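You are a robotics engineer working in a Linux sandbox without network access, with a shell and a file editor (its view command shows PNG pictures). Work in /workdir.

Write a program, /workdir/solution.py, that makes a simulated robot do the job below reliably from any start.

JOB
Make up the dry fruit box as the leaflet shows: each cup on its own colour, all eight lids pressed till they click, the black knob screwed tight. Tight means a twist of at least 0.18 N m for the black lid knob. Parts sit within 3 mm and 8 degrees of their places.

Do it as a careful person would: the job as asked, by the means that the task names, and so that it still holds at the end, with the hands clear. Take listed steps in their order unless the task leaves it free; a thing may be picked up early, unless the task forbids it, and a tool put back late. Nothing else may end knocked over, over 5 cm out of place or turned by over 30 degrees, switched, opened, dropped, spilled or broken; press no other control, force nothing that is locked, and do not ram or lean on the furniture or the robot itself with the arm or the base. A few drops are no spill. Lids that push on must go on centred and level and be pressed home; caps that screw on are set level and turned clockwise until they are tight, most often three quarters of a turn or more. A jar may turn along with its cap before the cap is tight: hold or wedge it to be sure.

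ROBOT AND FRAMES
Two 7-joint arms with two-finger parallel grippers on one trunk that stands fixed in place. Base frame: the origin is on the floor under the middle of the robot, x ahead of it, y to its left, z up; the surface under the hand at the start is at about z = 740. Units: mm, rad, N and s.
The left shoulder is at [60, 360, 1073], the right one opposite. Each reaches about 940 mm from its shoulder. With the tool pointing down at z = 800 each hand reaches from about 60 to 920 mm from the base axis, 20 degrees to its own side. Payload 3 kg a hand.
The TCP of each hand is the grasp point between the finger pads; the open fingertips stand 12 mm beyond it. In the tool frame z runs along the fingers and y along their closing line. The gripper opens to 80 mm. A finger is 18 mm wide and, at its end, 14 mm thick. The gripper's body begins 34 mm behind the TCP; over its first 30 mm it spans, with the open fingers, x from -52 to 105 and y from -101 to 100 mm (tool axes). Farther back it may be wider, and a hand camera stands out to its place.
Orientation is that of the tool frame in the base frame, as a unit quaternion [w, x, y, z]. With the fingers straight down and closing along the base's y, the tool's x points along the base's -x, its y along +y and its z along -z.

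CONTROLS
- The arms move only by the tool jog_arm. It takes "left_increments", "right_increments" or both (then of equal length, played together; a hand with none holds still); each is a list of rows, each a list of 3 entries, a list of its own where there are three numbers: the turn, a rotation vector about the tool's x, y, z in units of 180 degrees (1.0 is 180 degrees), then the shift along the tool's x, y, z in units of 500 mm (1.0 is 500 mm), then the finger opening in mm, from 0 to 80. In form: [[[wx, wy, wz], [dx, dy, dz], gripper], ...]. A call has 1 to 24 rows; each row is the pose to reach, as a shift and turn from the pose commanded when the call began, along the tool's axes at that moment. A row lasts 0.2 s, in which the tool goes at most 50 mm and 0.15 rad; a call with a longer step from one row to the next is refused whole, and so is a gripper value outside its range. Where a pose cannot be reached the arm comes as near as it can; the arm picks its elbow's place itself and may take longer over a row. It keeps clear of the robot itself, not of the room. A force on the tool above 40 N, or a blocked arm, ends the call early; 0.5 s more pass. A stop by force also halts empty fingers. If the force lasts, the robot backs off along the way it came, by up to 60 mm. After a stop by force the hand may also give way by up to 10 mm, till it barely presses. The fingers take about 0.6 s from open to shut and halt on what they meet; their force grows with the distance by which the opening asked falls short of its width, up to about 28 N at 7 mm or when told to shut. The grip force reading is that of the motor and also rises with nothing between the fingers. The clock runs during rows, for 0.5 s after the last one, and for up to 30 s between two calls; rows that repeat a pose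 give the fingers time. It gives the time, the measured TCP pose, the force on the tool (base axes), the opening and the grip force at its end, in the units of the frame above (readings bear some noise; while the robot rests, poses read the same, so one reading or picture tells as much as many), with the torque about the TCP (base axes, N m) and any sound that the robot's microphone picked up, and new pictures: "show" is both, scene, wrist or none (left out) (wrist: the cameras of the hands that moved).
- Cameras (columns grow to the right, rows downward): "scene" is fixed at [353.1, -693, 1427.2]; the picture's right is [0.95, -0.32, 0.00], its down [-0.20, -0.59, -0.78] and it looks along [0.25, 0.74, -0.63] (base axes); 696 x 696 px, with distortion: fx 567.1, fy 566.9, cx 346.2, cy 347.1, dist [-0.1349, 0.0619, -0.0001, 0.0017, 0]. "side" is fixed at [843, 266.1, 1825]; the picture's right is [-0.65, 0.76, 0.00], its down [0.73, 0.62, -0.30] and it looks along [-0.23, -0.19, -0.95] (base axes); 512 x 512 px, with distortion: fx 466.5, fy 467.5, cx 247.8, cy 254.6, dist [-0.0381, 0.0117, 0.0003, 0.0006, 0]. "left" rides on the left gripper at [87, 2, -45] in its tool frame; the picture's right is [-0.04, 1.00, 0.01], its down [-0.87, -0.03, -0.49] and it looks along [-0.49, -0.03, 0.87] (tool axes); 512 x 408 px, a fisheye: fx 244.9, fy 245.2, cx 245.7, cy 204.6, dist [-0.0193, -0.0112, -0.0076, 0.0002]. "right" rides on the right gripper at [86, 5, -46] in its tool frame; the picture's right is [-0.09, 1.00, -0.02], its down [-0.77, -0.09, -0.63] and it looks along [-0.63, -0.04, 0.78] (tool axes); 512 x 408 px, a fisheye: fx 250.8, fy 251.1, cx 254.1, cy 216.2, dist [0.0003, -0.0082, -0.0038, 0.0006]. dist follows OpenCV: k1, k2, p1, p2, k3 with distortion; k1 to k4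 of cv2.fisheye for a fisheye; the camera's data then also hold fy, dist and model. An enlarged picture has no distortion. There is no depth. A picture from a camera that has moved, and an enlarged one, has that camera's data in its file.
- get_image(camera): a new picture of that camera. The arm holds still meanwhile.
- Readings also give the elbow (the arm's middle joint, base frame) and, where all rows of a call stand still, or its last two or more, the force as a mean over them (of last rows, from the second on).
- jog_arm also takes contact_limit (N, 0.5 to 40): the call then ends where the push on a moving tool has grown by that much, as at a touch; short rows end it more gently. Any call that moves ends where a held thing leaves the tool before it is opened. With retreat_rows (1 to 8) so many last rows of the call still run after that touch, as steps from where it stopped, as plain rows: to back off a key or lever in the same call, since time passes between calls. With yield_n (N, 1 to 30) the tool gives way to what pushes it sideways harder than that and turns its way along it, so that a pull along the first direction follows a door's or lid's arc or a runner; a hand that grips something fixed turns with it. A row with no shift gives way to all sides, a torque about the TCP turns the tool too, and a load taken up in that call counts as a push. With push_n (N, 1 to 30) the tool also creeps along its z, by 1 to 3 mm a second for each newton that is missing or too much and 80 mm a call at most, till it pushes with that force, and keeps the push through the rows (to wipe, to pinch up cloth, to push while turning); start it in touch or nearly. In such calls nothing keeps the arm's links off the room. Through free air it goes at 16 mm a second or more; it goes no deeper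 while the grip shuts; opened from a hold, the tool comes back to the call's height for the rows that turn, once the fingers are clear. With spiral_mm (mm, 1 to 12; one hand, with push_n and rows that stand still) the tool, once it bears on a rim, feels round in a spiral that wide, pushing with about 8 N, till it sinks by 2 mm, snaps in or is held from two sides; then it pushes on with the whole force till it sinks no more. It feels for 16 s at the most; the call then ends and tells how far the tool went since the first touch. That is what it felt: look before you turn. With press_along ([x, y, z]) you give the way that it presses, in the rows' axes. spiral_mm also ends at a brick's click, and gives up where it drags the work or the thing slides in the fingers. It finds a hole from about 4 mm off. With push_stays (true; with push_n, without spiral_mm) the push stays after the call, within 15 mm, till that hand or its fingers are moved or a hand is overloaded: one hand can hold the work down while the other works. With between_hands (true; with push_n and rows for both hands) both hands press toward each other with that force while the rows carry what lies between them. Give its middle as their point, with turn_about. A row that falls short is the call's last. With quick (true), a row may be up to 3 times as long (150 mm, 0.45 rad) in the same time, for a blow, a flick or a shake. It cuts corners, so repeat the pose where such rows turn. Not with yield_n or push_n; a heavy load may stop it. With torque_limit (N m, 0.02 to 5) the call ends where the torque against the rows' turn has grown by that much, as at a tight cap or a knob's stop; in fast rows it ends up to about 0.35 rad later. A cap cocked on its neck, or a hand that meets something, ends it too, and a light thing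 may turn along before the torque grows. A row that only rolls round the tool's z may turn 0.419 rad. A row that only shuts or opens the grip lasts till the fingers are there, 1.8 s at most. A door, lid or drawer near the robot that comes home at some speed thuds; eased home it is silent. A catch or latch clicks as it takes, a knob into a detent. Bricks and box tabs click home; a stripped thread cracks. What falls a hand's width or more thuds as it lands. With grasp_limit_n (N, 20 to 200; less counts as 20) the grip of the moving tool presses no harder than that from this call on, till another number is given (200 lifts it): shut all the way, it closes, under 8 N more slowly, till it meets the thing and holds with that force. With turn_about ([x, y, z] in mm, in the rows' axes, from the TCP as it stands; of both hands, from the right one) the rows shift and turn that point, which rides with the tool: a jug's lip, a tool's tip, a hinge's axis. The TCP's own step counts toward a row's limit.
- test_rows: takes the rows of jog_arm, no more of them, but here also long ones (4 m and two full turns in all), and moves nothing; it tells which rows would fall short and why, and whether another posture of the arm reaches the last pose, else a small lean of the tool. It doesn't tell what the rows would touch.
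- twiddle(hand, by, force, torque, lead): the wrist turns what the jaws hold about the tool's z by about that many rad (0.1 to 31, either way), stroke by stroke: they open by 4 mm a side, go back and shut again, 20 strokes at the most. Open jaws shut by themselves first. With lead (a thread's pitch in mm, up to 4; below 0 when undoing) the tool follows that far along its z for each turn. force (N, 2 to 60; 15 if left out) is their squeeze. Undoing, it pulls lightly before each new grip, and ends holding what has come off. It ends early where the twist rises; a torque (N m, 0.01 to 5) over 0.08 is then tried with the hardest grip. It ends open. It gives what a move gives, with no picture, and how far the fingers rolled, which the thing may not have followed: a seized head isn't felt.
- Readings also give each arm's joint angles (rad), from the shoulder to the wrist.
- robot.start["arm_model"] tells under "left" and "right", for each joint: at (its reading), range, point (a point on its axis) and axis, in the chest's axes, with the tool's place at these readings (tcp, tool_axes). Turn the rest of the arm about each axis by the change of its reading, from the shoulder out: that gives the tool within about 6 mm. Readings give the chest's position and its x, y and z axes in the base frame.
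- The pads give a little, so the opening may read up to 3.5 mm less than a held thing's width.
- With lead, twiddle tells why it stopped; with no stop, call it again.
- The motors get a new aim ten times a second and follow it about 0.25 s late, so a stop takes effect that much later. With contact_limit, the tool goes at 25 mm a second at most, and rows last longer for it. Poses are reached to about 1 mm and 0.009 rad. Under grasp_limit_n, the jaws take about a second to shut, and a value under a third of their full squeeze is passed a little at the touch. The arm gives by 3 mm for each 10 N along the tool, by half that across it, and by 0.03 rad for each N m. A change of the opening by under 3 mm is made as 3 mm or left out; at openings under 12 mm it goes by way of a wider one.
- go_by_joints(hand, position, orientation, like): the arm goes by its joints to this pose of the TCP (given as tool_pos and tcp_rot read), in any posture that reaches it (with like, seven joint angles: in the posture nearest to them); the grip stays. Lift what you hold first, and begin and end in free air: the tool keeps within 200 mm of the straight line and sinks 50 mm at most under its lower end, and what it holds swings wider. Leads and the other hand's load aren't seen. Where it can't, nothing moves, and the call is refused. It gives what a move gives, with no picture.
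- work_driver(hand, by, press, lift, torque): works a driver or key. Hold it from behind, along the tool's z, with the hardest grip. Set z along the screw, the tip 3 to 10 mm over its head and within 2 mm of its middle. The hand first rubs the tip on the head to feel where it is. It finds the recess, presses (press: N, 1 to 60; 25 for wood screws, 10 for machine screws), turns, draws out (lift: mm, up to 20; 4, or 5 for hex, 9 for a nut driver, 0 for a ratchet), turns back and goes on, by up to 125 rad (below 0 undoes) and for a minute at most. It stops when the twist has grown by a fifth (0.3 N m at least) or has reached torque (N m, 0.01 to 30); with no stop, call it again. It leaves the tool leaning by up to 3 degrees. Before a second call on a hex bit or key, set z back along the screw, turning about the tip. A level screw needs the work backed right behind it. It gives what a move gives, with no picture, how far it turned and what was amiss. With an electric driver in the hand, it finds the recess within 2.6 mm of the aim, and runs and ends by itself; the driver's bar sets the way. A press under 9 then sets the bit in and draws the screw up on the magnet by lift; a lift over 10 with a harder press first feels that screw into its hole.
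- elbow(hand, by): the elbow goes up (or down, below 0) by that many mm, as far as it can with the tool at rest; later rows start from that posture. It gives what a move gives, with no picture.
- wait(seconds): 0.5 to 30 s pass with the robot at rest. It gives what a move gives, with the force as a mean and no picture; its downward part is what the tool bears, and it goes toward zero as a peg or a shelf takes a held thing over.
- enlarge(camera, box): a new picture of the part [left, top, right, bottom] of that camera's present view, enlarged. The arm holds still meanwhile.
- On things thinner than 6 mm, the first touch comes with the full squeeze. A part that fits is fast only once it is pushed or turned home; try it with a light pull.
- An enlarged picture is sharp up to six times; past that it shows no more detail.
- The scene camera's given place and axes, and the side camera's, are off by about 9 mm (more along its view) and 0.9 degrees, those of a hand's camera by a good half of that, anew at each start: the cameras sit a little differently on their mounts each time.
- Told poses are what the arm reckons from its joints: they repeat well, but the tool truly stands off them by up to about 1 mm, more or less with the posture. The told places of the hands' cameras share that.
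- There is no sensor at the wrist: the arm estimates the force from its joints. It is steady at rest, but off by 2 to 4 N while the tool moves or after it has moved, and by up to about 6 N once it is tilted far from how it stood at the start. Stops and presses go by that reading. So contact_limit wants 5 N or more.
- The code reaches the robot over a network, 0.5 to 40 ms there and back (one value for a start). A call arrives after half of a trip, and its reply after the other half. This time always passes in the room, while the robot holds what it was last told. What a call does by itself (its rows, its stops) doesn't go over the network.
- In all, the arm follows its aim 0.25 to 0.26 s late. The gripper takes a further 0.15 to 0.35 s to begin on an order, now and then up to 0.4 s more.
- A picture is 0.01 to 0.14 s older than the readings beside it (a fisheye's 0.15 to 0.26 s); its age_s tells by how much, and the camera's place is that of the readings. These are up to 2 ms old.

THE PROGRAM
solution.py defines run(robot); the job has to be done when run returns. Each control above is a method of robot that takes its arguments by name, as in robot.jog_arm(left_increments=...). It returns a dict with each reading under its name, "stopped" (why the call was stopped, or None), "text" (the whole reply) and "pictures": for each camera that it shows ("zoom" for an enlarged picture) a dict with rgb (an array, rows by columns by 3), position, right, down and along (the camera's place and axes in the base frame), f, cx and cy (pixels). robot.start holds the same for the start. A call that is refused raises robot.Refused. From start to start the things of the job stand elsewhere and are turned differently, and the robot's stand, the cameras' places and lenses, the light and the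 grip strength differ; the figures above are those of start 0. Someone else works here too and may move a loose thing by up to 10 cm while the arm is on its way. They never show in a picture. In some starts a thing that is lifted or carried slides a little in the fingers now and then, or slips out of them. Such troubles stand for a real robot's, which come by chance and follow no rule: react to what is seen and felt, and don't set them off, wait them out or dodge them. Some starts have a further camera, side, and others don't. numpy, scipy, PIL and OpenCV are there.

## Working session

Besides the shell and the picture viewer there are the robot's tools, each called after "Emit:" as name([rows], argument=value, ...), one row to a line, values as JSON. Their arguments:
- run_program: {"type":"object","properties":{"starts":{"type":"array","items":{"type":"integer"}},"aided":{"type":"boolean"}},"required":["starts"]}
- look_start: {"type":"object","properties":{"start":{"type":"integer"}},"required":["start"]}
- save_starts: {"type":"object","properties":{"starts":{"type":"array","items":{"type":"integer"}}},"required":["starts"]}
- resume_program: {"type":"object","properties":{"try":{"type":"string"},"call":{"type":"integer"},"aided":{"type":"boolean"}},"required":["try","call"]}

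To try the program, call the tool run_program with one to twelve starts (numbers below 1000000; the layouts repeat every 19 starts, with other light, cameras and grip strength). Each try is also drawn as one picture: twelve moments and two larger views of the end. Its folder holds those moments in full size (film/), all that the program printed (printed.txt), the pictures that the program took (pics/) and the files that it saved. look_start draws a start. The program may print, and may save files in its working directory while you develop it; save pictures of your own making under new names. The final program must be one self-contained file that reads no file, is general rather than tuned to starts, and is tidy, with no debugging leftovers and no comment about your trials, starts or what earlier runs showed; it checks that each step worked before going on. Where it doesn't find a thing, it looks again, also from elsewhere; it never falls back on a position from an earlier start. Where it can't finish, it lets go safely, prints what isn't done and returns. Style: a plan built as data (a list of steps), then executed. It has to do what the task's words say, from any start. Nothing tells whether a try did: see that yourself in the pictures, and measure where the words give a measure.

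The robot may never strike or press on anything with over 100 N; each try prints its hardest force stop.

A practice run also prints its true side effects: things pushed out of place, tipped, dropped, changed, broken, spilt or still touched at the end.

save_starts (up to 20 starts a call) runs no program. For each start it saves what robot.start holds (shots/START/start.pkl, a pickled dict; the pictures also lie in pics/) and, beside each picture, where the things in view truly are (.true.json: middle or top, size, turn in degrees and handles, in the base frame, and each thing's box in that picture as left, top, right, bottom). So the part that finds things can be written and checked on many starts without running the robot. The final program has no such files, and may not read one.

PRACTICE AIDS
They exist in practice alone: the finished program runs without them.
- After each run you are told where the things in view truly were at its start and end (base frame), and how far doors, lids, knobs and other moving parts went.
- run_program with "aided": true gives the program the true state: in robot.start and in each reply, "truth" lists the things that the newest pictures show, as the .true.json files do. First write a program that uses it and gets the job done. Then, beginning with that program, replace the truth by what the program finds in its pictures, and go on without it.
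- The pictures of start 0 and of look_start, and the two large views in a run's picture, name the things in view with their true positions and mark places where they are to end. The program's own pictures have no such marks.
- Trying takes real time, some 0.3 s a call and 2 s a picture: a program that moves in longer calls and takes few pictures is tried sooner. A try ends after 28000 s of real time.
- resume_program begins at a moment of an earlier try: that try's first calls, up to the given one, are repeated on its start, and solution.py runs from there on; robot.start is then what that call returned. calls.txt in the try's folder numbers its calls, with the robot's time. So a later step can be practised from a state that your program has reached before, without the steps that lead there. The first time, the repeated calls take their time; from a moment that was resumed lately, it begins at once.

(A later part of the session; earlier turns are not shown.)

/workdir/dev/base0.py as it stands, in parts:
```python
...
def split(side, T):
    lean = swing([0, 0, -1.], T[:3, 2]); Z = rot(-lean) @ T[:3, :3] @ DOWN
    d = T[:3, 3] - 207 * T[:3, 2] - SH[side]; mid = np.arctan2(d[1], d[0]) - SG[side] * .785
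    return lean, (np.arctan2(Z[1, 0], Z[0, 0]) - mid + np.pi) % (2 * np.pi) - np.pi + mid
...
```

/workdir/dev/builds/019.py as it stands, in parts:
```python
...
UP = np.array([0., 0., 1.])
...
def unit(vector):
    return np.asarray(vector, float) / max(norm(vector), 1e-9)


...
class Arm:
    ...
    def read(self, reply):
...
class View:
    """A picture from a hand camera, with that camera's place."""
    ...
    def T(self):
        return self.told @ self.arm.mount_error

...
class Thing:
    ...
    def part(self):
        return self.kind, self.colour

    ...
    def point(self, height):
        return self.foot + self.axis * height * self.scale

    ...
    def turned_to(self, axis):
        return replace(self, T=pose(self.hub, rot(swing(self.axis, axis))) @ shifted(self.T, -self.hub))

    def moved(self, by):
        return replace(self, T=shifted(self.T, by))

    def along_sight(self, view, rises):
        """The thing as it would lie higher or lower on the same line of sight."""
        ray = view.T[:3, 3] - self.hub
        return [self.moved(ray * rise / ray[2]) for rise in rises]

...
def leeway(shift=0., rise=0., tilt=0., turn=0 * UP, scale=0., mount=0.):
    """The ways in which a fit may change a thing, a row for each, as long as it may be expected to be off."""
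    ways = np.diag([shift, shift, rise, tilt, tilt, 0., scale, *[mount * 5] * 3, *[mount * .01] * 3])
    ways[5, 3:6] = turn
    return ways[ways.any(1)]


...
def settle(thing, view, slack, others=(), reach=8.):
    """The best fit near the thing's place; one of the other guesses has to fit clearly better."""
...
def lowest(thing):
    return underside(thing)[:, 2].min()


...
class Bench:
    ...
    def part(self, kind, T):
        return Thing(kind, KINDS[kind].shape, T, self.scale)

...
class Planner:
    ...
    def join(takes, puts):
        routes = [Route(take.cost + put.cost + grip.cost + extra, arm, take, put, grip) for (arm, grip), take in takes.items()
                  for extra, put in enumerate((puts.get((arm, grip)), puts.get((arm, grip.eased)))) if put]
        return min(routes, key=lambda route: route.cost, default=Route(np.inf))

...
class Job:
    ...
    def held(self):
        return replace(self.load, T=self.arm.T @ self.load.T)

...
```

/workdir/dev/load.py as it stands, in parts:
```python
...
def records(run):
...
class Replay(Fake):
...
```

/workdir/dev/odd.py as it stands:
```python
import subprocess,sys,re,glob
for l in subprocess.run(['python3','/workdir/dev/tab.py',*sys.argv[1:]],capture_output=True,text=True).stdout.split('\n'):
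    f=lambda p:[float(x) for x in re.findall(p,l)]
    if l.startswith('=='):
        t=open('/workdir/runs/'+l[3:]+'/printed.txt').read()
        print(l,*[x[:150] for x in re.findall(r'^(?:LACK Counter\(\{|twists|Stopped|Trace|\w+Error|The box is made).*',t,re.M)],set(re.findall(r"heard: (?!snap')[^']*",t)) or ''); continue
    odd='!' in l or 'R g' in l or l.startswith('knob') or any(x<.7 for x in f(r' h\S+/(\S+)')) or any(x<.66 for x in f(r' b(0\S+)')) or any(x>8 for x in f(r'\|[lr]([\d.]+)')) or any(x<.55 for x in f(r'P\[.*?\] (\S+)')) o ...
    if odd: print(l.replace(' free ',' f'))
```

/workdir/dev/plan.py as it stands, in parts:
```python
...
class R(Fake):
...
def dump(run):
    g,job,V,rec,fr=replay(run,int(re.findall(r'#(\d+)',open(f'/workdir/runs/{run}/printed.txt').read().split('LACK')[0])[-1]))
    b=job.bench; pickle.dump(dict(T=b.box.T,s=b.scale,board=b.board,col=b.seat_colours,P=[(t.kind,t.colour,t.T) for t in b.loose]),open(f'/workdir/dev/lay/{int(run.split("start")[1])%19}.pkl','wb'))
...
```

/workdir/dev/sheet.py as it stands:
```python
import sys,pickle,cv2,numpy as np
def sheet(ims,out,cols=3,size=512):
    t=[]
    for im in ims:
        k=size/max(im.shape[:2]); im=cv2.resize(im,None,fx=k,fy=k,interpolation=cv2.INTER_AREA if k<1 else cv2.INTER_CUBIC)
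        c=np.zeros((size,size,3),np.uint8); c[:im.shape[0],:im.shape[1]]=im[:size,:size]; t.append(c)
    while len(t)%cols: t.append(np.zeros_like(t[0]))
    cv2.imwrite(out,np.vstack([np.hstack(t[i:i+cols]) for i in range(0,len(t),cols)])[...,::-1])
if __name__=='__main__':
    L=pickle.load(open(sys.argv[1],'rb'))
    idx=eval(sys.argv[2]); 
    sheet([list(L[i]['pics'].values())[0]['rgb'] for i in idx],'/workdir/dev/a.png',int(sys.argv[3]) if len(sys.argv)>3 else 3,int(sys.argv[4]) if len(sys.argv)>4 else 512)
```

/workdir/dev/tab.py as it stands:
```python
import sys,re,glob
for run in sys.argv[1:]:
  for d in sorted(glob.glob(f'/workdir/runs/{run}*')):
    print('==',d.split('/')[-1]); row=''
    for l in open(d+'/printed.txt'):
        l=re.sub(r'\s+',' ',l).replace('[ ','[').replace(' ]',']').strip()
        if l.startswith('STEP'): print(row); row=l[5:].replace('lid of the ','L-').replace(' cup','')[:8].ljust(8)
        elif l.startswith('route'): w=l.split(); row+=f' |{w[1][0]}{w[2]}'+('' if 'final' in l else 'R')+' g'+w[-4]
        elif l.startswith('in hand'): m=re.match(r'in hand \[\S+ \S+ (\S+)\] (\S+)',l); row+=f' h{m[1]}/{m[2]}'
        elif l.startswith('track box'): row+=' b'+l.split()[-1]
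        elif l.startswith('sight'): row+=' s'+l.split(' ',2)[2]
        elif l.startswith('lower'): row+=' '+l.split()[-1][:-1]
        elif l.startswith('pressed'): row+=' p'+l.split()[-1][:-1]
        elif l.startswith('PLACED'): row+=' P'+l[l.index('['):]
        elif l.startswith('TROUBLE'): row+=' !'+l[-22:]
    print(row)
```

```bash
cd /workdir; python3 dev/odd.py 019 | cut -c1-900; grep -v '^$' runs/019_start101/printed.txt | sed -n '/STEP knob/,$p' | grep -v '    ex [cl]' | cut -c1-150 | head -90
```

```text
== 019_start101 twists 0.1 [ 0.08 -0.01  0.04 -0.05  0.02  0.1   0.06 -0.15 -0.03  0.05  0.05  0.18 twists 0.09 [ 0.06 -0.02  0.    0.06  0.11  0.04  0.05 -0.01 -0.08 -0.04 -0.01 -0.01 twists 0.12 [-0.1  -0.06 -0.06  0.03  0.08 -0.06 -0.04  0.02 -0.04  0.03 -0.01 -0.01 twists 0.1 [ 0.04  0.   -0.03 -0.01  0.01  0.06 -0.06 -0.09 -0.09 -0.04  0.07  0. twists 0.1 [-0.09  0.05 -0.03  0.08 -0.1  -0.06  0.08 -0.06 -0.04  0.01  0.04  0.02 twists 0.08 [-0.08  0.    0.06 -0.04  0.01  0.14  0.02  0.04  0.01  0.   -0.03  0.13 twists 0.11 [-0.11  0.01 -0.05  0.08 -0.08 -0.13  0.06  0.01 -0.13 -0.02 -0.1   0.05 twists 0.12 [ 0.08 -0.07  0.06 -0.02  0.    0.01  0.05  0.05 -0.09  0.16 -0.07 -0.03 twists -0.06 [0.24 0.32 0.39] The box is made up. 
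L-yellow |l0.1 g5.1 h-4.1/0.92 b0.95 s[-0.3 0.3 0.5] 0.79 12.4 0.5 p-3.8 P[0.8 -0.1 -0.1] 0.95 f0 0 0.95
purple   |r3.0 g2.1 !s now the measured one |r3.0 g2.1 h-0.4/0.93 b0.9 15.1 0.7 P[-0.2 0.6 1.4] 0.86 f0 2 0.86
white    |r3.9 g0.6 h-2.8/0.77 b0.91 15. 4.1 3.6 p-2.7 P[-3.1 -4.7 -0.2] 0.93 f0 0 0.93 !s not sit in its place |l5.4 g2.1 !hing on their way down |l10.8 g1.7 h-2.4/0.77 b0.89 14.9 -1. P[1.3 1. 1.3] 0.95 f0 2 0.97
L-white  |l0.0 g5.1 h-5.2/0.96 b0.95 s[-0.4 0.4 0.7] 0.86 11.9 0.5 p-11. P[-0.4 0.2 0.1] 0.9 f0 0 0.9
knob     |r4.9R g153.5 |r3.5R g48.6 !no longer where it was |r3.5R g102.6 |r0.4 g17.5 h3.7/0.44 b0.99 s[0.1 0.5 -1.2] 0.87 14.7 5.5 5.8 ! it does not get tight |r5.8R g83.2 |r5.2R g83.3 h0.1/0.94 6.3 2. 2. |l0.0 g17.5 h0.4/0.97 b0.98 s[-0.3 0.5 -1.1] 0.91 14.8 5.1 5.1 P[0.1 0.3 -0.1] 0.98 f0 0 0.98
== 019_start107 twists -0.11 [0.42 0.53 0.65] The box is made up. 
blue     |l9.5R g5.7 h-1./0.79 6.1 0.7 0.7 |r1.8 g4.5 h0./0.9 b0.96 14.9 -0.2 P[-0.5 0.4 -0.1] 0.93 f0 0 0.94
orange   |l1.5 g3.9 h-0.8/0.95 b0.8 14.3 8.3 7.3 p0.2 P[4.3 2.2 0.9] 0.88 f0 1 0.9 !s not sit in its place |l1.5 g3.9 h-0.1/0.95 b0.86 15. 8.6 0.2 P[-0.7 -0. 0.3] 0.97 f0 1 0.98
window l |l0.1 g33.5 h0.4/0.9 b0.65 11.5 3.1 3. p-1.3 P[0.4 -0.5 1.2] 0.91 f0 2 0.87
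knob     |r0.0 g20.1 h0.6/0.96 b0.95 s[-0. 0.2 -1.] 0.95 14.5 8.9 8.9 P[1. 0.4 -0.3] 0.98 f0 0 0.98
== 019_start112 twists 0.06 [0.08 0.18 0.48 0.6 ] The box is made up. 
L-red    |l2.3 g11.6 !no longer where it was |r0.7 g11.6 h-1./0.85 b0.97 s[-0.3 0. 0.1] 0.86 11.4 0.6 p-1.1 P[0.6 0.1 -0.1] 0.98 f0 0 0.97
L-yellow |l9.7R g39.2 h-0.1/0.97 6.3 0.8 0.7 |r0.0 g4.6 h-0.3/0.94 b0.94 s[-1.5 0.3 0.] 0.8 11.8 1. p-0.8 P[1. -0.3 -0.] 0.95 f0 0 0.95
white    |r2.3 g2.5 h-1.5/0.68 b0.94 14.6 9.5 9.6 p0.8 P[-1. 0.7 -0.3] 0.87 f1 -1 0.89
knob     |r0.0 g20.2 |r0.0 g20.2 h0.7/0.9 b0.95 s[0.5 0. -1.1] 0.92 15.2 9.5 9.5 P[0.1 -1.9 -0.2] 0.95 f0 0 0.97
== 019_start98 twists -0.01 [0.26 0.43 0.34] The box is made up. 
blue     |l1.4 g6.4 !was sent: out of reach |l1.5 g6.4 h0.5/0.94 b0.9 15.1 8.1 1.1 P[-0.1 0.6 0.9] 0.96 f0 1 0.96
L-blue   |l0.2 g11.3 h-6.1/0.84 b0.96 s[-0.4 0.4 1.] 0.92 11.8 1.1 p-8.1 P[-0.4 -0. 0.2] 0.94 f0 0 0.94
knob     |r11.5R g86.0 |r11.5R g86.0 h0.9/1.0 6. 1.1 1.1 |l7.5R g78.2 h0.1/0.94 6.6 -1.6 |r0.1 g19.8 |r0.0 g19.8 h1.4/0.9 b0.98 s[-0. 0.7 -1.6] 0.91 14.5 8.8 8.8 P[1.8 0.9 -0.4] 1.0 f0 -1 1.0
STEP knob
route right 4.9 [516. 188. 760.] gaps 9.1 153.5 -0.25 0 0
  #391 675.8 l [330.6, 540.4, 1099.9] F [0.1, -0.3, 0.0] Tz -0.08 w 80.0 0.0  
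  #392 681.2 r [634.7, -425.4, 864.0] F [-3.0, 0.1, -3.3] Tz 0.16 w 80.0 0.0  
  #393 682.7 r [675.2, -409.9, 832.6] F [-3.7, 0.6, -2.9] Tz 0.36 w 80.0 0.0  
  #394 enlarge
    ex knob  [ 686.9 -414.8  737.1] 0 1.0 [53. 52. 53.] True True True
route right 3.5 [420. -88. 760.] gaps 7.2 48.6 -0.25 0 0
  #395 689.3 r [684.2, -414.7, 829.7] F [-2.3, 1.7, -1.9] Tz -0.05 w 80.0 0.1  
  #396 690.6 r [684.9, -415.1, 824.2] F [-2.2, 1.5, -1.8] Tz 0.08 w 80.0 0.1  
  #397 enlarge
    ex knob  [ 690.4 -417.1  739.7] 0 0.62 [29. 26. 18.] True True True
  #398 694.4 r [711.0, -467.5, 1024.5] F [-2.8, -0.4, -3.6] Tz -0.13 w 80.0 0.1  
  #399 enlarge
    ex knob  [ 690.4 -419.3  740.5] 0 1.0 [52. 50. 51.] True True True
    ex knob  [ 648.9 -664.8  756.7] 0 0.0 [46. 44. 39.] True True True
knob: it is no longer where it was
TROUBLE knob it is no longer where it was
  #400 697.0 r [711.2, -467.2, 1024.9] F [-3.0, -0.9, -3.3] Tz -0.29 w 80.0 0.0  
  #401 698.1 r [712.2, -466.9, 1065.1] F [-0.5, 0.0, -2.2] Tz -0.12 w 80.0 0.1  
route right 3.5 [492. 128. 760.] gaps 8.7 102.6 -0.12 0 0
  #402 702.4 r [689.2, -419.1, 828.0] F [-2.7, 1.8, -2.2] Tz 0.12 w 80.0 0.1  
  #403 enlarge
    ex knob  [ 694.5 -417.3  740. ] 9 0.86 [33. 31. 30.] True True True
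route right 0.4 final gaps 8.6 17.5 0 0 0
  #404 704.5 r [689.0, -419.8, 827.4] F [-3.7, 0.1, -2.5] Tz -0.04 w 80.0 0.2  
  #405 enlarge
    ex knob  [ 695.  -418.2  739.4] 10 0.82 [39. 37. 34.] True True True
  #406 706.2 r [689.7, -418.2, 791.5] F [-3.1, 0.1, 0.2] Tz 0.09 w 48.0 0.0  
  #407 707.9 r [689.6, -417.8, 764.7] F [-2.0, -1.7, -1.4] Tz 0.08 w 48.0 0.1 {'contact_limit': 7} 
  #408 709.8 r [689.6, -417.8, 764.6] F [-1.9, -1.9, -1.2] Tz 0.09 w 30.0 28.4  
grip -1.5 [-1.  -0.5  0.1]
  #409 710.9 r [689.7, -418.4, 787.8] F [-2.2, -0.3, -2.1] Tz -0.07 w 30.0 28.3  
  #410 714.7 r [577.5, -98.6, 896.5] F [-1.9, 0.3, -2.6] Tz -0.02 w 30.0 28.6  
  #411 enlarge
in hand [-1.8 -0.1  3.7] 0.44 [ -0.  -11.4  -0. ] 0.54 foot [ 0.9 -0.1 22. ]
  #412 get_image
track box [-1.6 -0.8  0.7] 0.0 0.99
  #413 enlarge
sight collar [ 0.1  0.5 -1.2] 0.87
  #414 717.4 r [577.8, -98.3, 897.6] F [-3.6, 0.7, -2.2] Tz 0.02 w 30.0 28.8  
  #415 719.0 r [572.3, -95.6, 868.3] F [-1.2, -0.8, -3.3] Tz 0.11 w 30.0 28.6  
  #416 719.9 r [573.6, -95.0, 865.0] F [-1.7, 0.8, -2.3] Tz 0.03 w 30.0 28.4 {'contact_limit': 8} 
lower [ 0.1  0.1 14.7]
  #417 722.1 r [573.6, -94.0, 855.8] F [-1.9, 0.0, -2.4] Tz 0.04 w 30.0 28.7 {'contact_limit': 6} ['touch@9']
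lower [0.1 1.1 5.5]
  #418 723.7 r [573.3, -94.6, 856.1] F [-1.6, 0.0, -2.4] Tz 0.1 w 30.0 28.5 {'contact_limit': 9} ['touch@5']
lower [-0.2  0.5  5.8]
  #419 727.0 r [573.2, -94.9, 855.3] F [-4.1, 2.8, 5.2] Tz 0.24 w 30.0 28.3 {'push_n': 4} 
  #420 745.6 r [573.4, -95.2, 852.1] F [-1.4, -1.1, -1.4] Tz 0.06 w 0.0 9.9 {'hand': 'right', 'by': 25, 'force': 20, 'torque': 0.07, 'lead': 1.25} ['f
  #421 746.3 r [573.4, -95.9, 851.6] F [-1.5, -0.7, -2.8] Tz 0.04 w 0.0 9.5  
  #422 747.0 r [573.3, -95.7, 851.7] F [-2.0, -1.7, -2.0] Tz 0.1 w 0.0 9.0  
  #423 747.7 r [573.4, -95.8, 851.8] F [-2.9, -1.3, -2.4] Tz 0.07 w 0.0 9.7  
  #424 748.5 r [573.6, -95.1, 851.7] F [-2.2, -1.9, -1.6] Tz 0.05 w 0.0 9.7  
  #425 749.2 r [573.6, -95.0, 851.7] F [-0.6, -0.3, -1.5] Tz 0.12 w 0.0 9.8  
  #426 749.9 r [573.5, -95.3, 851.5] F [-2.6, 0.5, -2.1] Tz 0.1 w 0.0 9.0  
  #427 750.6 r [573.6, -95.2, 851.6] F [-4.4, 0.3, -1.8] Tz 0.11 w 0.0 9.2  
  #428 751.3 r [573.5, -95.6, 851.4] F [-3.8, 0.0, -3.1] Tz 0.18 w 0.0 9.2  
  #429 753.2 r [573.5, -95.4, 851.5] F [-3.9, 0.0, -3.5] Tz 0.18 w 0.0 9.1  
  #430 754.0 r [573.8, -95.5, 849.8] F [-4.4, 0.6, 2.9] Tz 0.18 w 0.0 9.0 {'push_n': 8} 
  #431 754.7 r [573.8, -95.5, 849.7] F [-6.1, 1.1, 9.1] Tz 0.09 w 0.0 9.9 {'push_n': 8} 
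  #432 755.4 r [573.7, -95.5, 849.7] F [-4.7, -1.0, 5.8] Tz 0.14 w 0.0 9.5 {'push_n': 8} 
  #433 756.1 r [573.7, -95.5, 849.7] F [-4.7, -0.2, 7.5] Tz 0.05 w 0.0 9.5 {'push_n': 8} 
  #434 756.8 r [573.7, -95.5, 849.7] F [-4.6, 0.7, 6.3] Tz 0.12 w 0.0 9.5 {'push_n': 8} 
  #435 757.6 r [573.7, -95.5, 849.7] F [-6.7, -0.4, 5.7] Tz 0.2 w 0.0 9.4 {'push_n': 8} 
  #436 758.3 r [573.8, -95.5, 849.7] F [-8.1, -0.3, 8.1] Tz 0.16 w 0.0 9.4 {'push_n': 8} 
  #437 759.0 r [573.7, -95.4, 849.6] F [-6.9, 1.0, 9.4] Tz -0.05 w 0.0 9.2 {'push_n': 8} 
  #438 759.7 r [573.7, -95.4, 849.6] F [-5.5, 1.1, 8.4] Tz 0.07 w 0.0 9.2 {'push_n': 8} 
  #439 760.4 r [573.7, -95.4, 849.6] F [-6.2, -1.1, 6.9] Tz 0.15 w 0.0 9.3 {'push_n': 8} 
  #440 761.2 r [573.8, -95.3, 849.6] F [-8.0, 0.2, 5.8] Tz 0.15 w 0.0 8.8 {'push_n': 8} 
  #441 761.9 r [573.8, -95.3, 849.6] F [-6.9, 1.3, 6.9] Tz 0.28 w 0.0 9.8 {'push_n': 8} 
  #442 762.6 r [573.9, -95.1, 849.6] F [-7.4, 0.9, 7.8] Tz -0.01 w 0.0 9.6 {'push_n': 8} 
  #443 763.3 r [574.0, -95.1, 849.5] F [-7.6, -1.2, 8.8] Tz 0.19 w 0.0 9.7 {'push_n': 8} 
twists 0.1 [ 0.08 -0.01  0.04 -0.05  0.02  0.1   0.06 -0.15 -0.03  0.05  0.05  0.18
 -0.11  0.09]
knob: twist 0.02 N m
  #444 765.4 r [572.8, -96.5, 849.7] F [-2.7, 0.3, -1.9] Tz 0.22 w 0.0 9.4 {'hand': 'right', 'by': 25, 'force': 20, 'torque': 0.07, 'lead': 1.25} ['fi
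  #445 767.0 r [573.3, -96.8, 849.8] F [-4.4, -1.0, -2.3] Tz 0.22 w 0.0 10.1  
  #446 767.7 r [572.6, -96.1, 849.6] F [-3.0, -0.2, -1.3] Tz 0.06 w 0.0 9.6  
  #447 768.4 r [572.9, -96.6, 849.8] F [-4.5, 1.3, -3.3] Tz 0.08 w 0.0 9.2  
  #448 769.9 r [572.8, -95.6, 849.5] F [-5.9, 0.5, 0.4] Tz 0.12 w 0.0 10.2  
  #449 770.6 r [572.5, -96.4, 849.6] F [-4.1, -0.6, 0.5] Tz 0.04 w 0.0 9.2  
  #450 771.3 r [572.4, -96.3, 849.6] F [-3.8, 1.4, -0.4] Tz -0.06 w 0.0 9.5  
  #451 772.0 r [572.3, -96.2, 849.6] F [-2.9, 1.2, 0.9] Tz 0.1 w 0.0 10.1  
  #452 772.8 r [572.6, -96.2, 849.6] F [-4.0, -0.1, 1.0] Tz 0.14 w 0.0 9.9  
  #453 773.5 r [572.4, -96.0, 849.5] F [-3.3, 0.2, 0.4] Tz 0.23 w 0.0 9.9  
  #454 775.4 r [572.5, -96.0, 849.5] F [-3.5, -0.4, 0.5] Tz 0.23 w 0.0 9.3  
  #455 776.1 r [572.6, -96.0, 849.4] F [-6.4, 3.0, 8.6] Tz 0.15 w 0.0 9.5 {'push_n': 8} 
  #456 776.8 r [572.5, -96.0, 849.4] F [-5.3, 1.4, 9.9] Tz 0.07 w 0.0 9.9 {'push_n': 8} 
  #457 777.5 r [572.4, -96.0, 849.4] F [-4.6, 2.8, 7.9] Tz 0.09 w 0.0 9.5 {'push_n': 8} 
```

```bash
cd /workdir; grep -v '^$' runs/019_start98/printed.txt | sed -n '/STEP blue cup/,/STEP yellow cup/p' | grep -v '    ex [cl]' | cut -c1-330 | head -24; grep -v '^$' runs/019_start101/printed.txt | sed -n '/STEP purple cup/,/STEP orange cup/p' | grep -v '    ex [cl]' | cut -c1-260 | sed -n 7,16p;  grep -v '^$' runs/019_start101/printed.txt | grep "'hand'" | cut -c1-400 | sed -n '1p;2p;9,12p'
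cd dev; cat > t7.py <<'EOF'
from load import *
rec=records('019_start101')
sheet([list(rec[n][2]['pictures'].values())[0]['rgb'] for n in (394,397,399,403,405,411)],'a.png',3,400)
EOF
python3 t7.py
```

```text
STEP blue cup
route left 1.4 final gaps 48.6 6.4 0 0 3
  #124 250.9 r [329.4, -539.4, 1098.7] F [0.9, -0.2, 0.3] Tz 0.04 w 80.0 0.1  
  #125 253.6 l [363.8, 476.8, 873.3] F [0.7, 1.6, -0.1] Tz -0.04 w 80.0 0.0  ["left hand out of reach, approached as far as the arm can: row 8 (row 8: the arm would meet the robot's body; short by 38.0 mm and 0.0 rad)"]
blue cup: the left hand did not get to where it was sent: out of reach
TROUBLE blue cup the left hand did not get to where it was sent: out of reach
  #126 254.9 l [364.2, 476.6, 873.2] F [0.9, 1.2, -0.3] Tz -0.03 w 80.0 0.2  
  #127 256.0 l [364.3, 477.5, 913.3] F [0.0, 0.3, -1.7] Tz 0.15 w 80.0 0.0  
route left 1.5 final gaps 31.4 6.4 0 0 3
  #128 261.9 l [371.0, 467.2, 836.5] F [1.0, 1.0, 0.1] Tz 0.26 w 80.0 0.1  
  #129 enlarge
  #130 263.5 l [372.6, 468.0, 796.4] F [0.2, 0.0, -1.3] Tz 0.19 w 72.0 0.0  
  #131 264.8 l [372.7, 468.1, 777.4] F [1.2, -0.7, 0.0] Tz 0.13 w 72.0 0.1 {'contact_limit': 7} 
  #132 266.7 l [372.7, 468.2, 777.4] F [1.2, -0.6, -0.1] Tz 0.14 w 54.7 31.3  
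grip -0.9 [1.1 0.7 0.1]
  #133 268.1 l [372.2, 467.6, 801.7] F [0.4, -0.3, -2.5] Tz 0.08 w 54.7 31.0  
  #134 272.3 l [633.7, 126.8, 857.2] F [0.8, 0.3, -1.5] Tz 0.14 w 54.7 31.9  
  #135 enlarge
in hand [-0.1 -0.1  0.5] 0.94 [-0.  -0.1 -0. ] 0.94 foot [-0.3 -0.1 31.9]
  #136 enlarge
track box [ 0.   0.7 -0.7] -0.2 0.9
  #137 273.6 l [633.7, 127.0, 842.9] F [1.1, -0.1, -0.8] Tz 0.23 w 54.7 31.2  
  #138 276.3 l [632.5, 125.9, 795.5] F [2.0, 0.6, -0.7] Tz 0.18 w 54.7 31.6 {'contact_limit': 8} 
lower [ 0.  -0.5 15.1]
  #179 324.1 r [503.6, -231.8, 797.6] F [-3.3, -1.1, -2.2] Tz -0.07 w 65.1 0.1 {'contact_limit': 7} 
  #180 326.2 r [503.7, -231.9, 797.6] F [-3.5, -1.1, -2.1] Tz -0.08 w 48.4 24.2  
grip -0.8 [0.5 0.1 1. ]
  #181 327.5 r [503.4, -232.1, 821.5] F [-1.7, 0.1, -4.1] Tz -0.02 w 48.4 23.7  
  #182 328.9 r [510.8, -210.3, 866.0] F [-3.9, -2.2, -2.0] Tz -0.07 w 40.2 0.1  ['stopped in row 5 (right hand): the held thing left the tool; the commanded pose is now the measured one']
purple cup: the right hand did not get to where it was sent: stopped in row 5 (right hand): the held thing left the tool; the commanded pose is now the measured one
TROUBLE purple cup the right hand did not get to where it was sent: stopped in row 5 (right hand): the held thing left the tool; the commanded pose is now the measured one
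  #183 330.2 r [510.8, -210.3, 866.0] F [-4.2, -2.0, -2.1] Tz -0.09 w 40.2 0.0  
  #184 331.3 r [510.5, -211.0, 905.9] F [-2.4, 1.2, -2.0] Tz 0.05 w 40.2 0.0  
  #185 333.3 r [534.0, -262.6, 1025.1] F [-2.6, -1.4, -1.9] Tz -0.07 w 80.0 0.1  
  #420 745.6 r [573.4, -95.2, 852.1] F [-1.4, -1.1, -1.4] Tz 0.06 w 0.0 9.9 {'hand': 'right', 'by': 25, 'force': 20, 'torque': 0.07, 'lead': 1.25} ['fingers rolled: 0.0', 'strokes: 0', 'stopped: the grip shut on nothing']
  #444 765.4 r [572.8, -96.5, 849.7] F [-2.7, 0.3, -1.9] Tz 0.22 w 0.0 9.4 {'hand': 'right', 'by': 25, 'force': 20, 'torque': 0.07, 'lead': 1.25} ['fingers rolled: 0.0', 'strokes: 0', 'stopped: the jaws are shut, and hold nothing']
  #619 921.8 r [574.3, -93.8, 849.1] F [-3.0, 0.4, -2.5] Tz -0.03 w 0.0 9.1 {'hand': 'right', 'by': -31, 'force': 60, 'lead': -1.25} ['fingers rolled: 0.0', 'strokes: 0', 'stopped: the jaws are shut, and hold nothing']
  #659 1057.2 l [580.0, -98.6, 860.1] F [0.0, -0.4, 1.2] Tz -0.08 w 47.2 0.0 {'hand': 'left', 'by': 25, 'force': 20, 'torque': 0.07, 'lead': 1.25} ['fingers rolled: 14.312', 'strokes: 6']
  #660 1108.9 l [579.8, -98.8, 858.4] F [-0.9, -0.9, 0.6] Tz -0.06 w 46.4 0.0 {'hand': 'left', 'by': 25, 'force': 20, 'torque': 0.07, 'lead': 1.25} ['fingers rolled: 5.725', 'strokes: 6', 'stopped: the twist at the wrist rose to the torque asked for']
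```

View /workdir/dev/a.png

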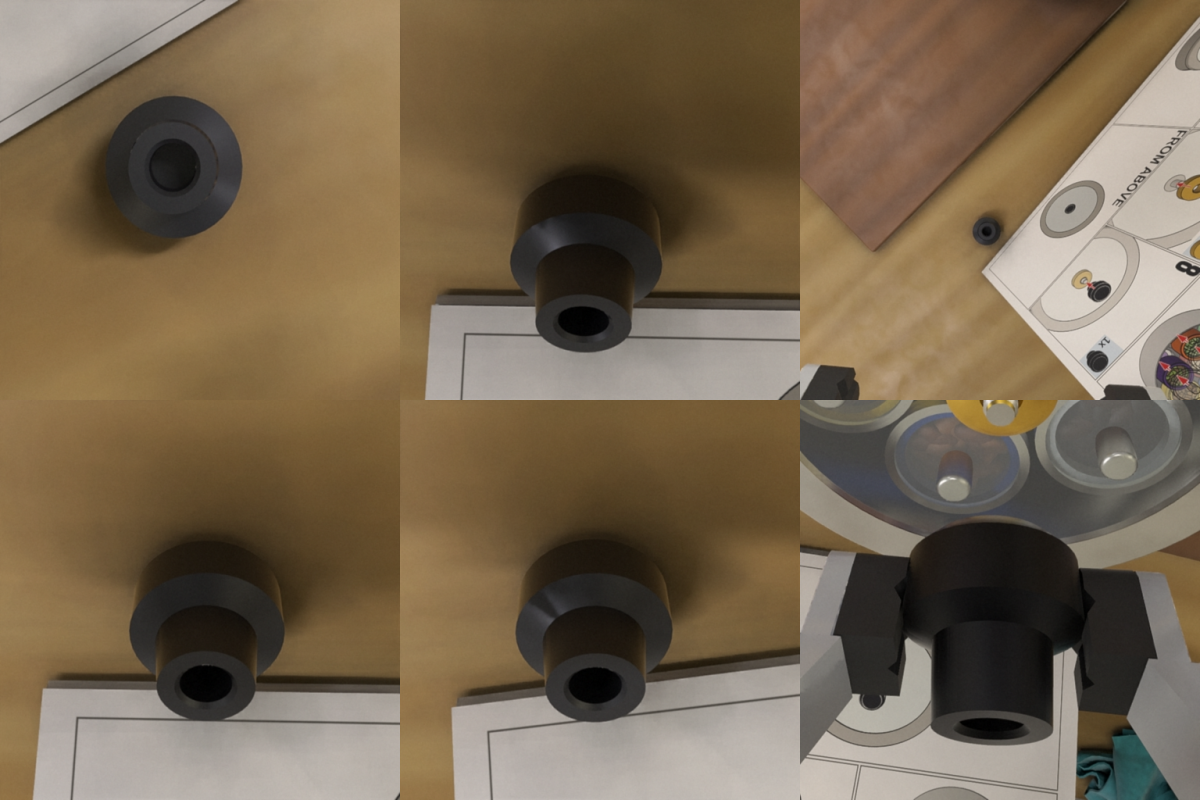

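```bash
cd /workdir/dev; cat > k1.py <<'EOF'
"""Collects knob examine calls (guess, view, bench) from runs."""
from load import *
import io,contextlib,types,os
os.makedirs('knob',exist_ok=True)
for rn in sys.argv[1:]:
    rec=records(rn); code=open(f'/workdir/dev/builds/{rn[:3]}.py').read().split('# ---- development shim')[0]
    m=types.ModuleType('sol'); sys.modules['sol']=m; g=m.__dict__; exec(compile(code,'sol','exec'),g)
    rb=Replay(rec); old=g['Bench'].examine; oc=g['Job'].check_grip; out=[]
    def note(s,T,view,res,tag,n):
        out.append(dict(tag=tag,n=n,pic=list(rec[n][2]['pictures'].values())[0],side=view.side,me=view.mount_error,mount=view.mount,w=view.width,armT=view.T,T=T,res=res and (res.T,res.match),box=s.box.T,s=s.scale,b={k:(list(getattr(s,k)) if k=='done' else getattr(s,k)) for k in ('board','frame','seat_colours','done')}))
    def ex(s,guess,view):
        r=old(s,guess,view); who=sys._getframe(1).f_code.co_name
        if guess.kind=='knob' and (r or who=='hover'): note(s,guess.T,view.arm,r,who,rb.n)
        return r
    def cg(s):
        if s.load.kind=='knob': note(s.bench,s.held.T,s.arm,None,'held',rb.n+1)
        oc(s)
    g['Bench'].examine=ex; g['Job'].check_grip=cg
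    try:
        with contextlib.redirect_stdout(io.StringIO()): g['run'](rb)
    except End as e: print(e)
    pickle.dump(out,open(f'knob/{rn}.pkl','wb')); print(rn,len(out))
EOF
(python3 k1.py 019_start101 017_start25 019_start107 017_start7 017_start9 > o1.txt 2>&1 & python3 k1.py 019_start98 019_start112 017_start11 017_start13 017_start14 > o2.txt 2>&1; wait); cat o1.txt o2.txt
```

```text
019_start101 18
017_start25 1
019_start107 3
017_start7 4
017_start9 4
019_start98 9
019_start112 4
017_start11 3
017_start13 3
017_start14 4
```

```bash
cd /workdir/dev; cat > k2.py <<'EOF'
from plan import *
import io,contextlib
def cases(pat='*'):
    for f in sorted(glob.glob(f'knob/{pat}.pkl')):
        for c in pickle.load(open(f,'rb')):
            job=Job(R()); b=job.bench; b.__dict__.update(c['b']); b.box=Thing('box',None,c['box'],c['s'])
            a=job.arms[c['side']=='right']; a.mount_error=c['me']; a.mount=c['mount']; a.width=c['w']; a.T=c['armT']; job.arm=a
            yield f[5:-4],c,job,View(c['pic'],a),b.part('knob',c['T'])
if __name__=='__main__':
  for f,c,job,v,g in cases():
    b=job.bench; r=c['res'] and b.part('knob',c['res'][0]); t=r or g
    mid=t.point(21.7); out=[]
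    for ax in (UP,-UP):
        u=t.turned_to(ax); u=u.moved(mid-u.point(21.7))
        s=settle(u,v,leeway(15,6),u.along_sight(v,(-8,-4,4,8)),12.)
        out.append(f'{s.match:.2f} z{lowest(s)-b.board:5.1f}')
    ang=np.degrees(np.arccos(unit(v.T[:3,3]-mid)[2]))
    print(f,c['n'],c['tag'],r and f"t{np.degrees(r.tilt):.0f} {c['res'][1]:.2f}",f'ang{ang:.0f}',' | '.join(out))
EOF
python3 k2.py
```

```text
017_start11 31 scan t0 0.94 ang21 0.94 z -7.0 | 0.95 z  4.4
017_start11 355 hover t0 1.00 ang39 1.00 z -1.2 | 0.73 z 10.1
017_start11 361 held None ang58 0.84 z117.0 | 0.57 z129.7
017_start13 31 scan t0 0.93 ang27 0.93 z -4.5 | 0.81 z  7.1
017_start13 391 hover t0 0.97 ang40 0.97 z -1.3 | 0.62 z 10.1
017_start13 397 held None ang60 0.86 z118.3 | 0.53 z131.1
017_start14 32 scan t0 0.93 ang16 0.93 z -3.9 | 0.94 z  7.4
017_start14 38 scan t92 0.77 ang38 0.43 z -0.5 | 0.23 z -5.6
017_start14 352 hover t0 1.00 ang38 1.00 z -0.6 | 0.72 z 10.9
017_start14 358 held None ang58 0.82 z118.8 | 0.60 z132.0
017_start25 464 scan t80 0.80 ang33 0.62 z-16.0 | 0.74 z -5.5
017_start7 31 scan t0 0.90 ang24 0.90 z -9.7 | 0.85 z  1.0
017_start7 370 hover t0 0.98 ang40 0.98 z -1.8 | 0.75 z  9.1
017_start7 372 hover t0 1.00 ang37 1.00 z -1.8 | 0.72 z  9.3
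017_start7 378 held None ang60 0.88 z114.0 | 0.57 z126.1
017_start9 32 scan t0 0.96 ang27 0.96 z -6.3 | 0.85 z  4.6
017_start9 364 hover t0 0.90 ang39 0.90 z -0.4 | 0.66 z 10.5
017_start9 366 hover t0 0.89 ang36 0.89 z -0.9 | 0.66 z 10.3
017_start9 372 held None ang58 0.84 z113.2 | 0.65 z124.7
019_start101 31 scan t62 0.71 ang32 0.72 z  0.3 | 0.67 z  8.8
019_start101 394 hover t0 1.00 ang2 1.00 z-22.7 | 1.00 z-12.1
019_start101 397 hover None ang45 0.64 z-20.0 | 0.97 z -9.2
019_start101 399 scan t0 1.00 ang1 1.00 z-21.1 | 1.00 z-10.6
019_start101 403 hover t9 0.86 ang39 0.77 z-20.0 | 0.97 z -9.2
019_start101 405 hover t10 0.82 ang41 0.69 z-20.1 | 0.95 z -9.3
019_start101 411 held None ang55 0.52 z119.9 | 0.81 z122.0
019_start101 625 search_box t64 0.87 ang12 0.49 z 51.8 | 0.62 z 62.2
019_start101 625 search_box t65 0.92 ang12 0.51 z 50.2 | 0.50 z 60.1
019_start101 625 search_box t65 0.98 ang12 0.49 z 62.6 | 0.62 z 61.7
019_start101 625 search_box t67 0.94 ang12 0.60 z 50.1 | 0.49 z 62.1
019_start101 625 search_box t68 0.92 ang12 0.60 z 50.7 | 0.48 z 60.9
019_start101 625 search_box t69 0.91 ang12 0.62 z 52.9 | 0.51 z 61.4
019_start101 627 hover t67 0.90 ang10 0.42 z 54.2 | 0.42 z 64.6
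019_start101 629 hover t67 0.94 ang8 0.54 z 70.5 | 0.50 z 81.4
019_start101 635 held None ang79 0.91 z 44.5 | 0.45 z 57.5
019_start101 645 hover t0 1.00 ang42 1.00 z  1.8 | 0.64 z 12.2
019_start101 651 held None ang62 0.97 z109.8 | 0.52 z128.2
019_start107 33 scan t0 0.88 ang12 0.88 z -4.7 | 0.88 z  7.4
019_start107 395 hover t0 0.98 ang43 0.98 z -1.6 | 0.64 z 10.3
019_start107 401 held None ang63 0.93 z124.3 | 0.60 z145.4
019_start112 31 scan t0 0.91 ang28 0.89 z -5.8 | 0.79 z  6.4
019_start112 380 hover t0 1.00 ang44 1.00 z -1.0 | 0.70 z 10.9
019_start112 382 hover t0 0.97 ang41 0.97 z -0.8 | 0.71 z 11.3
019_start112 388 held None ang65 0.90 z125.9 | 0.60 z141.1
019_start98 62 scan t83 0.77 ang10 0.53 z-27.0 | 0.47 z -9.0
019_start98 383 hover t90 1.00 ang44 0.69 z-12.8 | 0.47 z -8.2
019_start98 385 hover t90 1.00 ang37 0.61 z-14.7 | 0.44 z -6.7
019_start98 391 held None ang58 0.50 z 43.5 | 0.47 z 51.9
019_start98 402 hover t90 0.97 ang52 0.44 z  0.2 | 0.39 z  7.0
019_start98 409 held None ang5 0.90 z 49.5 | 0.87 z 61.5
019_start98 418 hover t0 0.98 ang47 0.98 z  0.5 | 0.62 z 12.2
019_start98 420 hover t0 1.00 ang37 1.00 z -0.1 | 0.71 z 12.1
019_start98 426 held None ang58 0.90 z125.0 | 0.54 z146.8
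```

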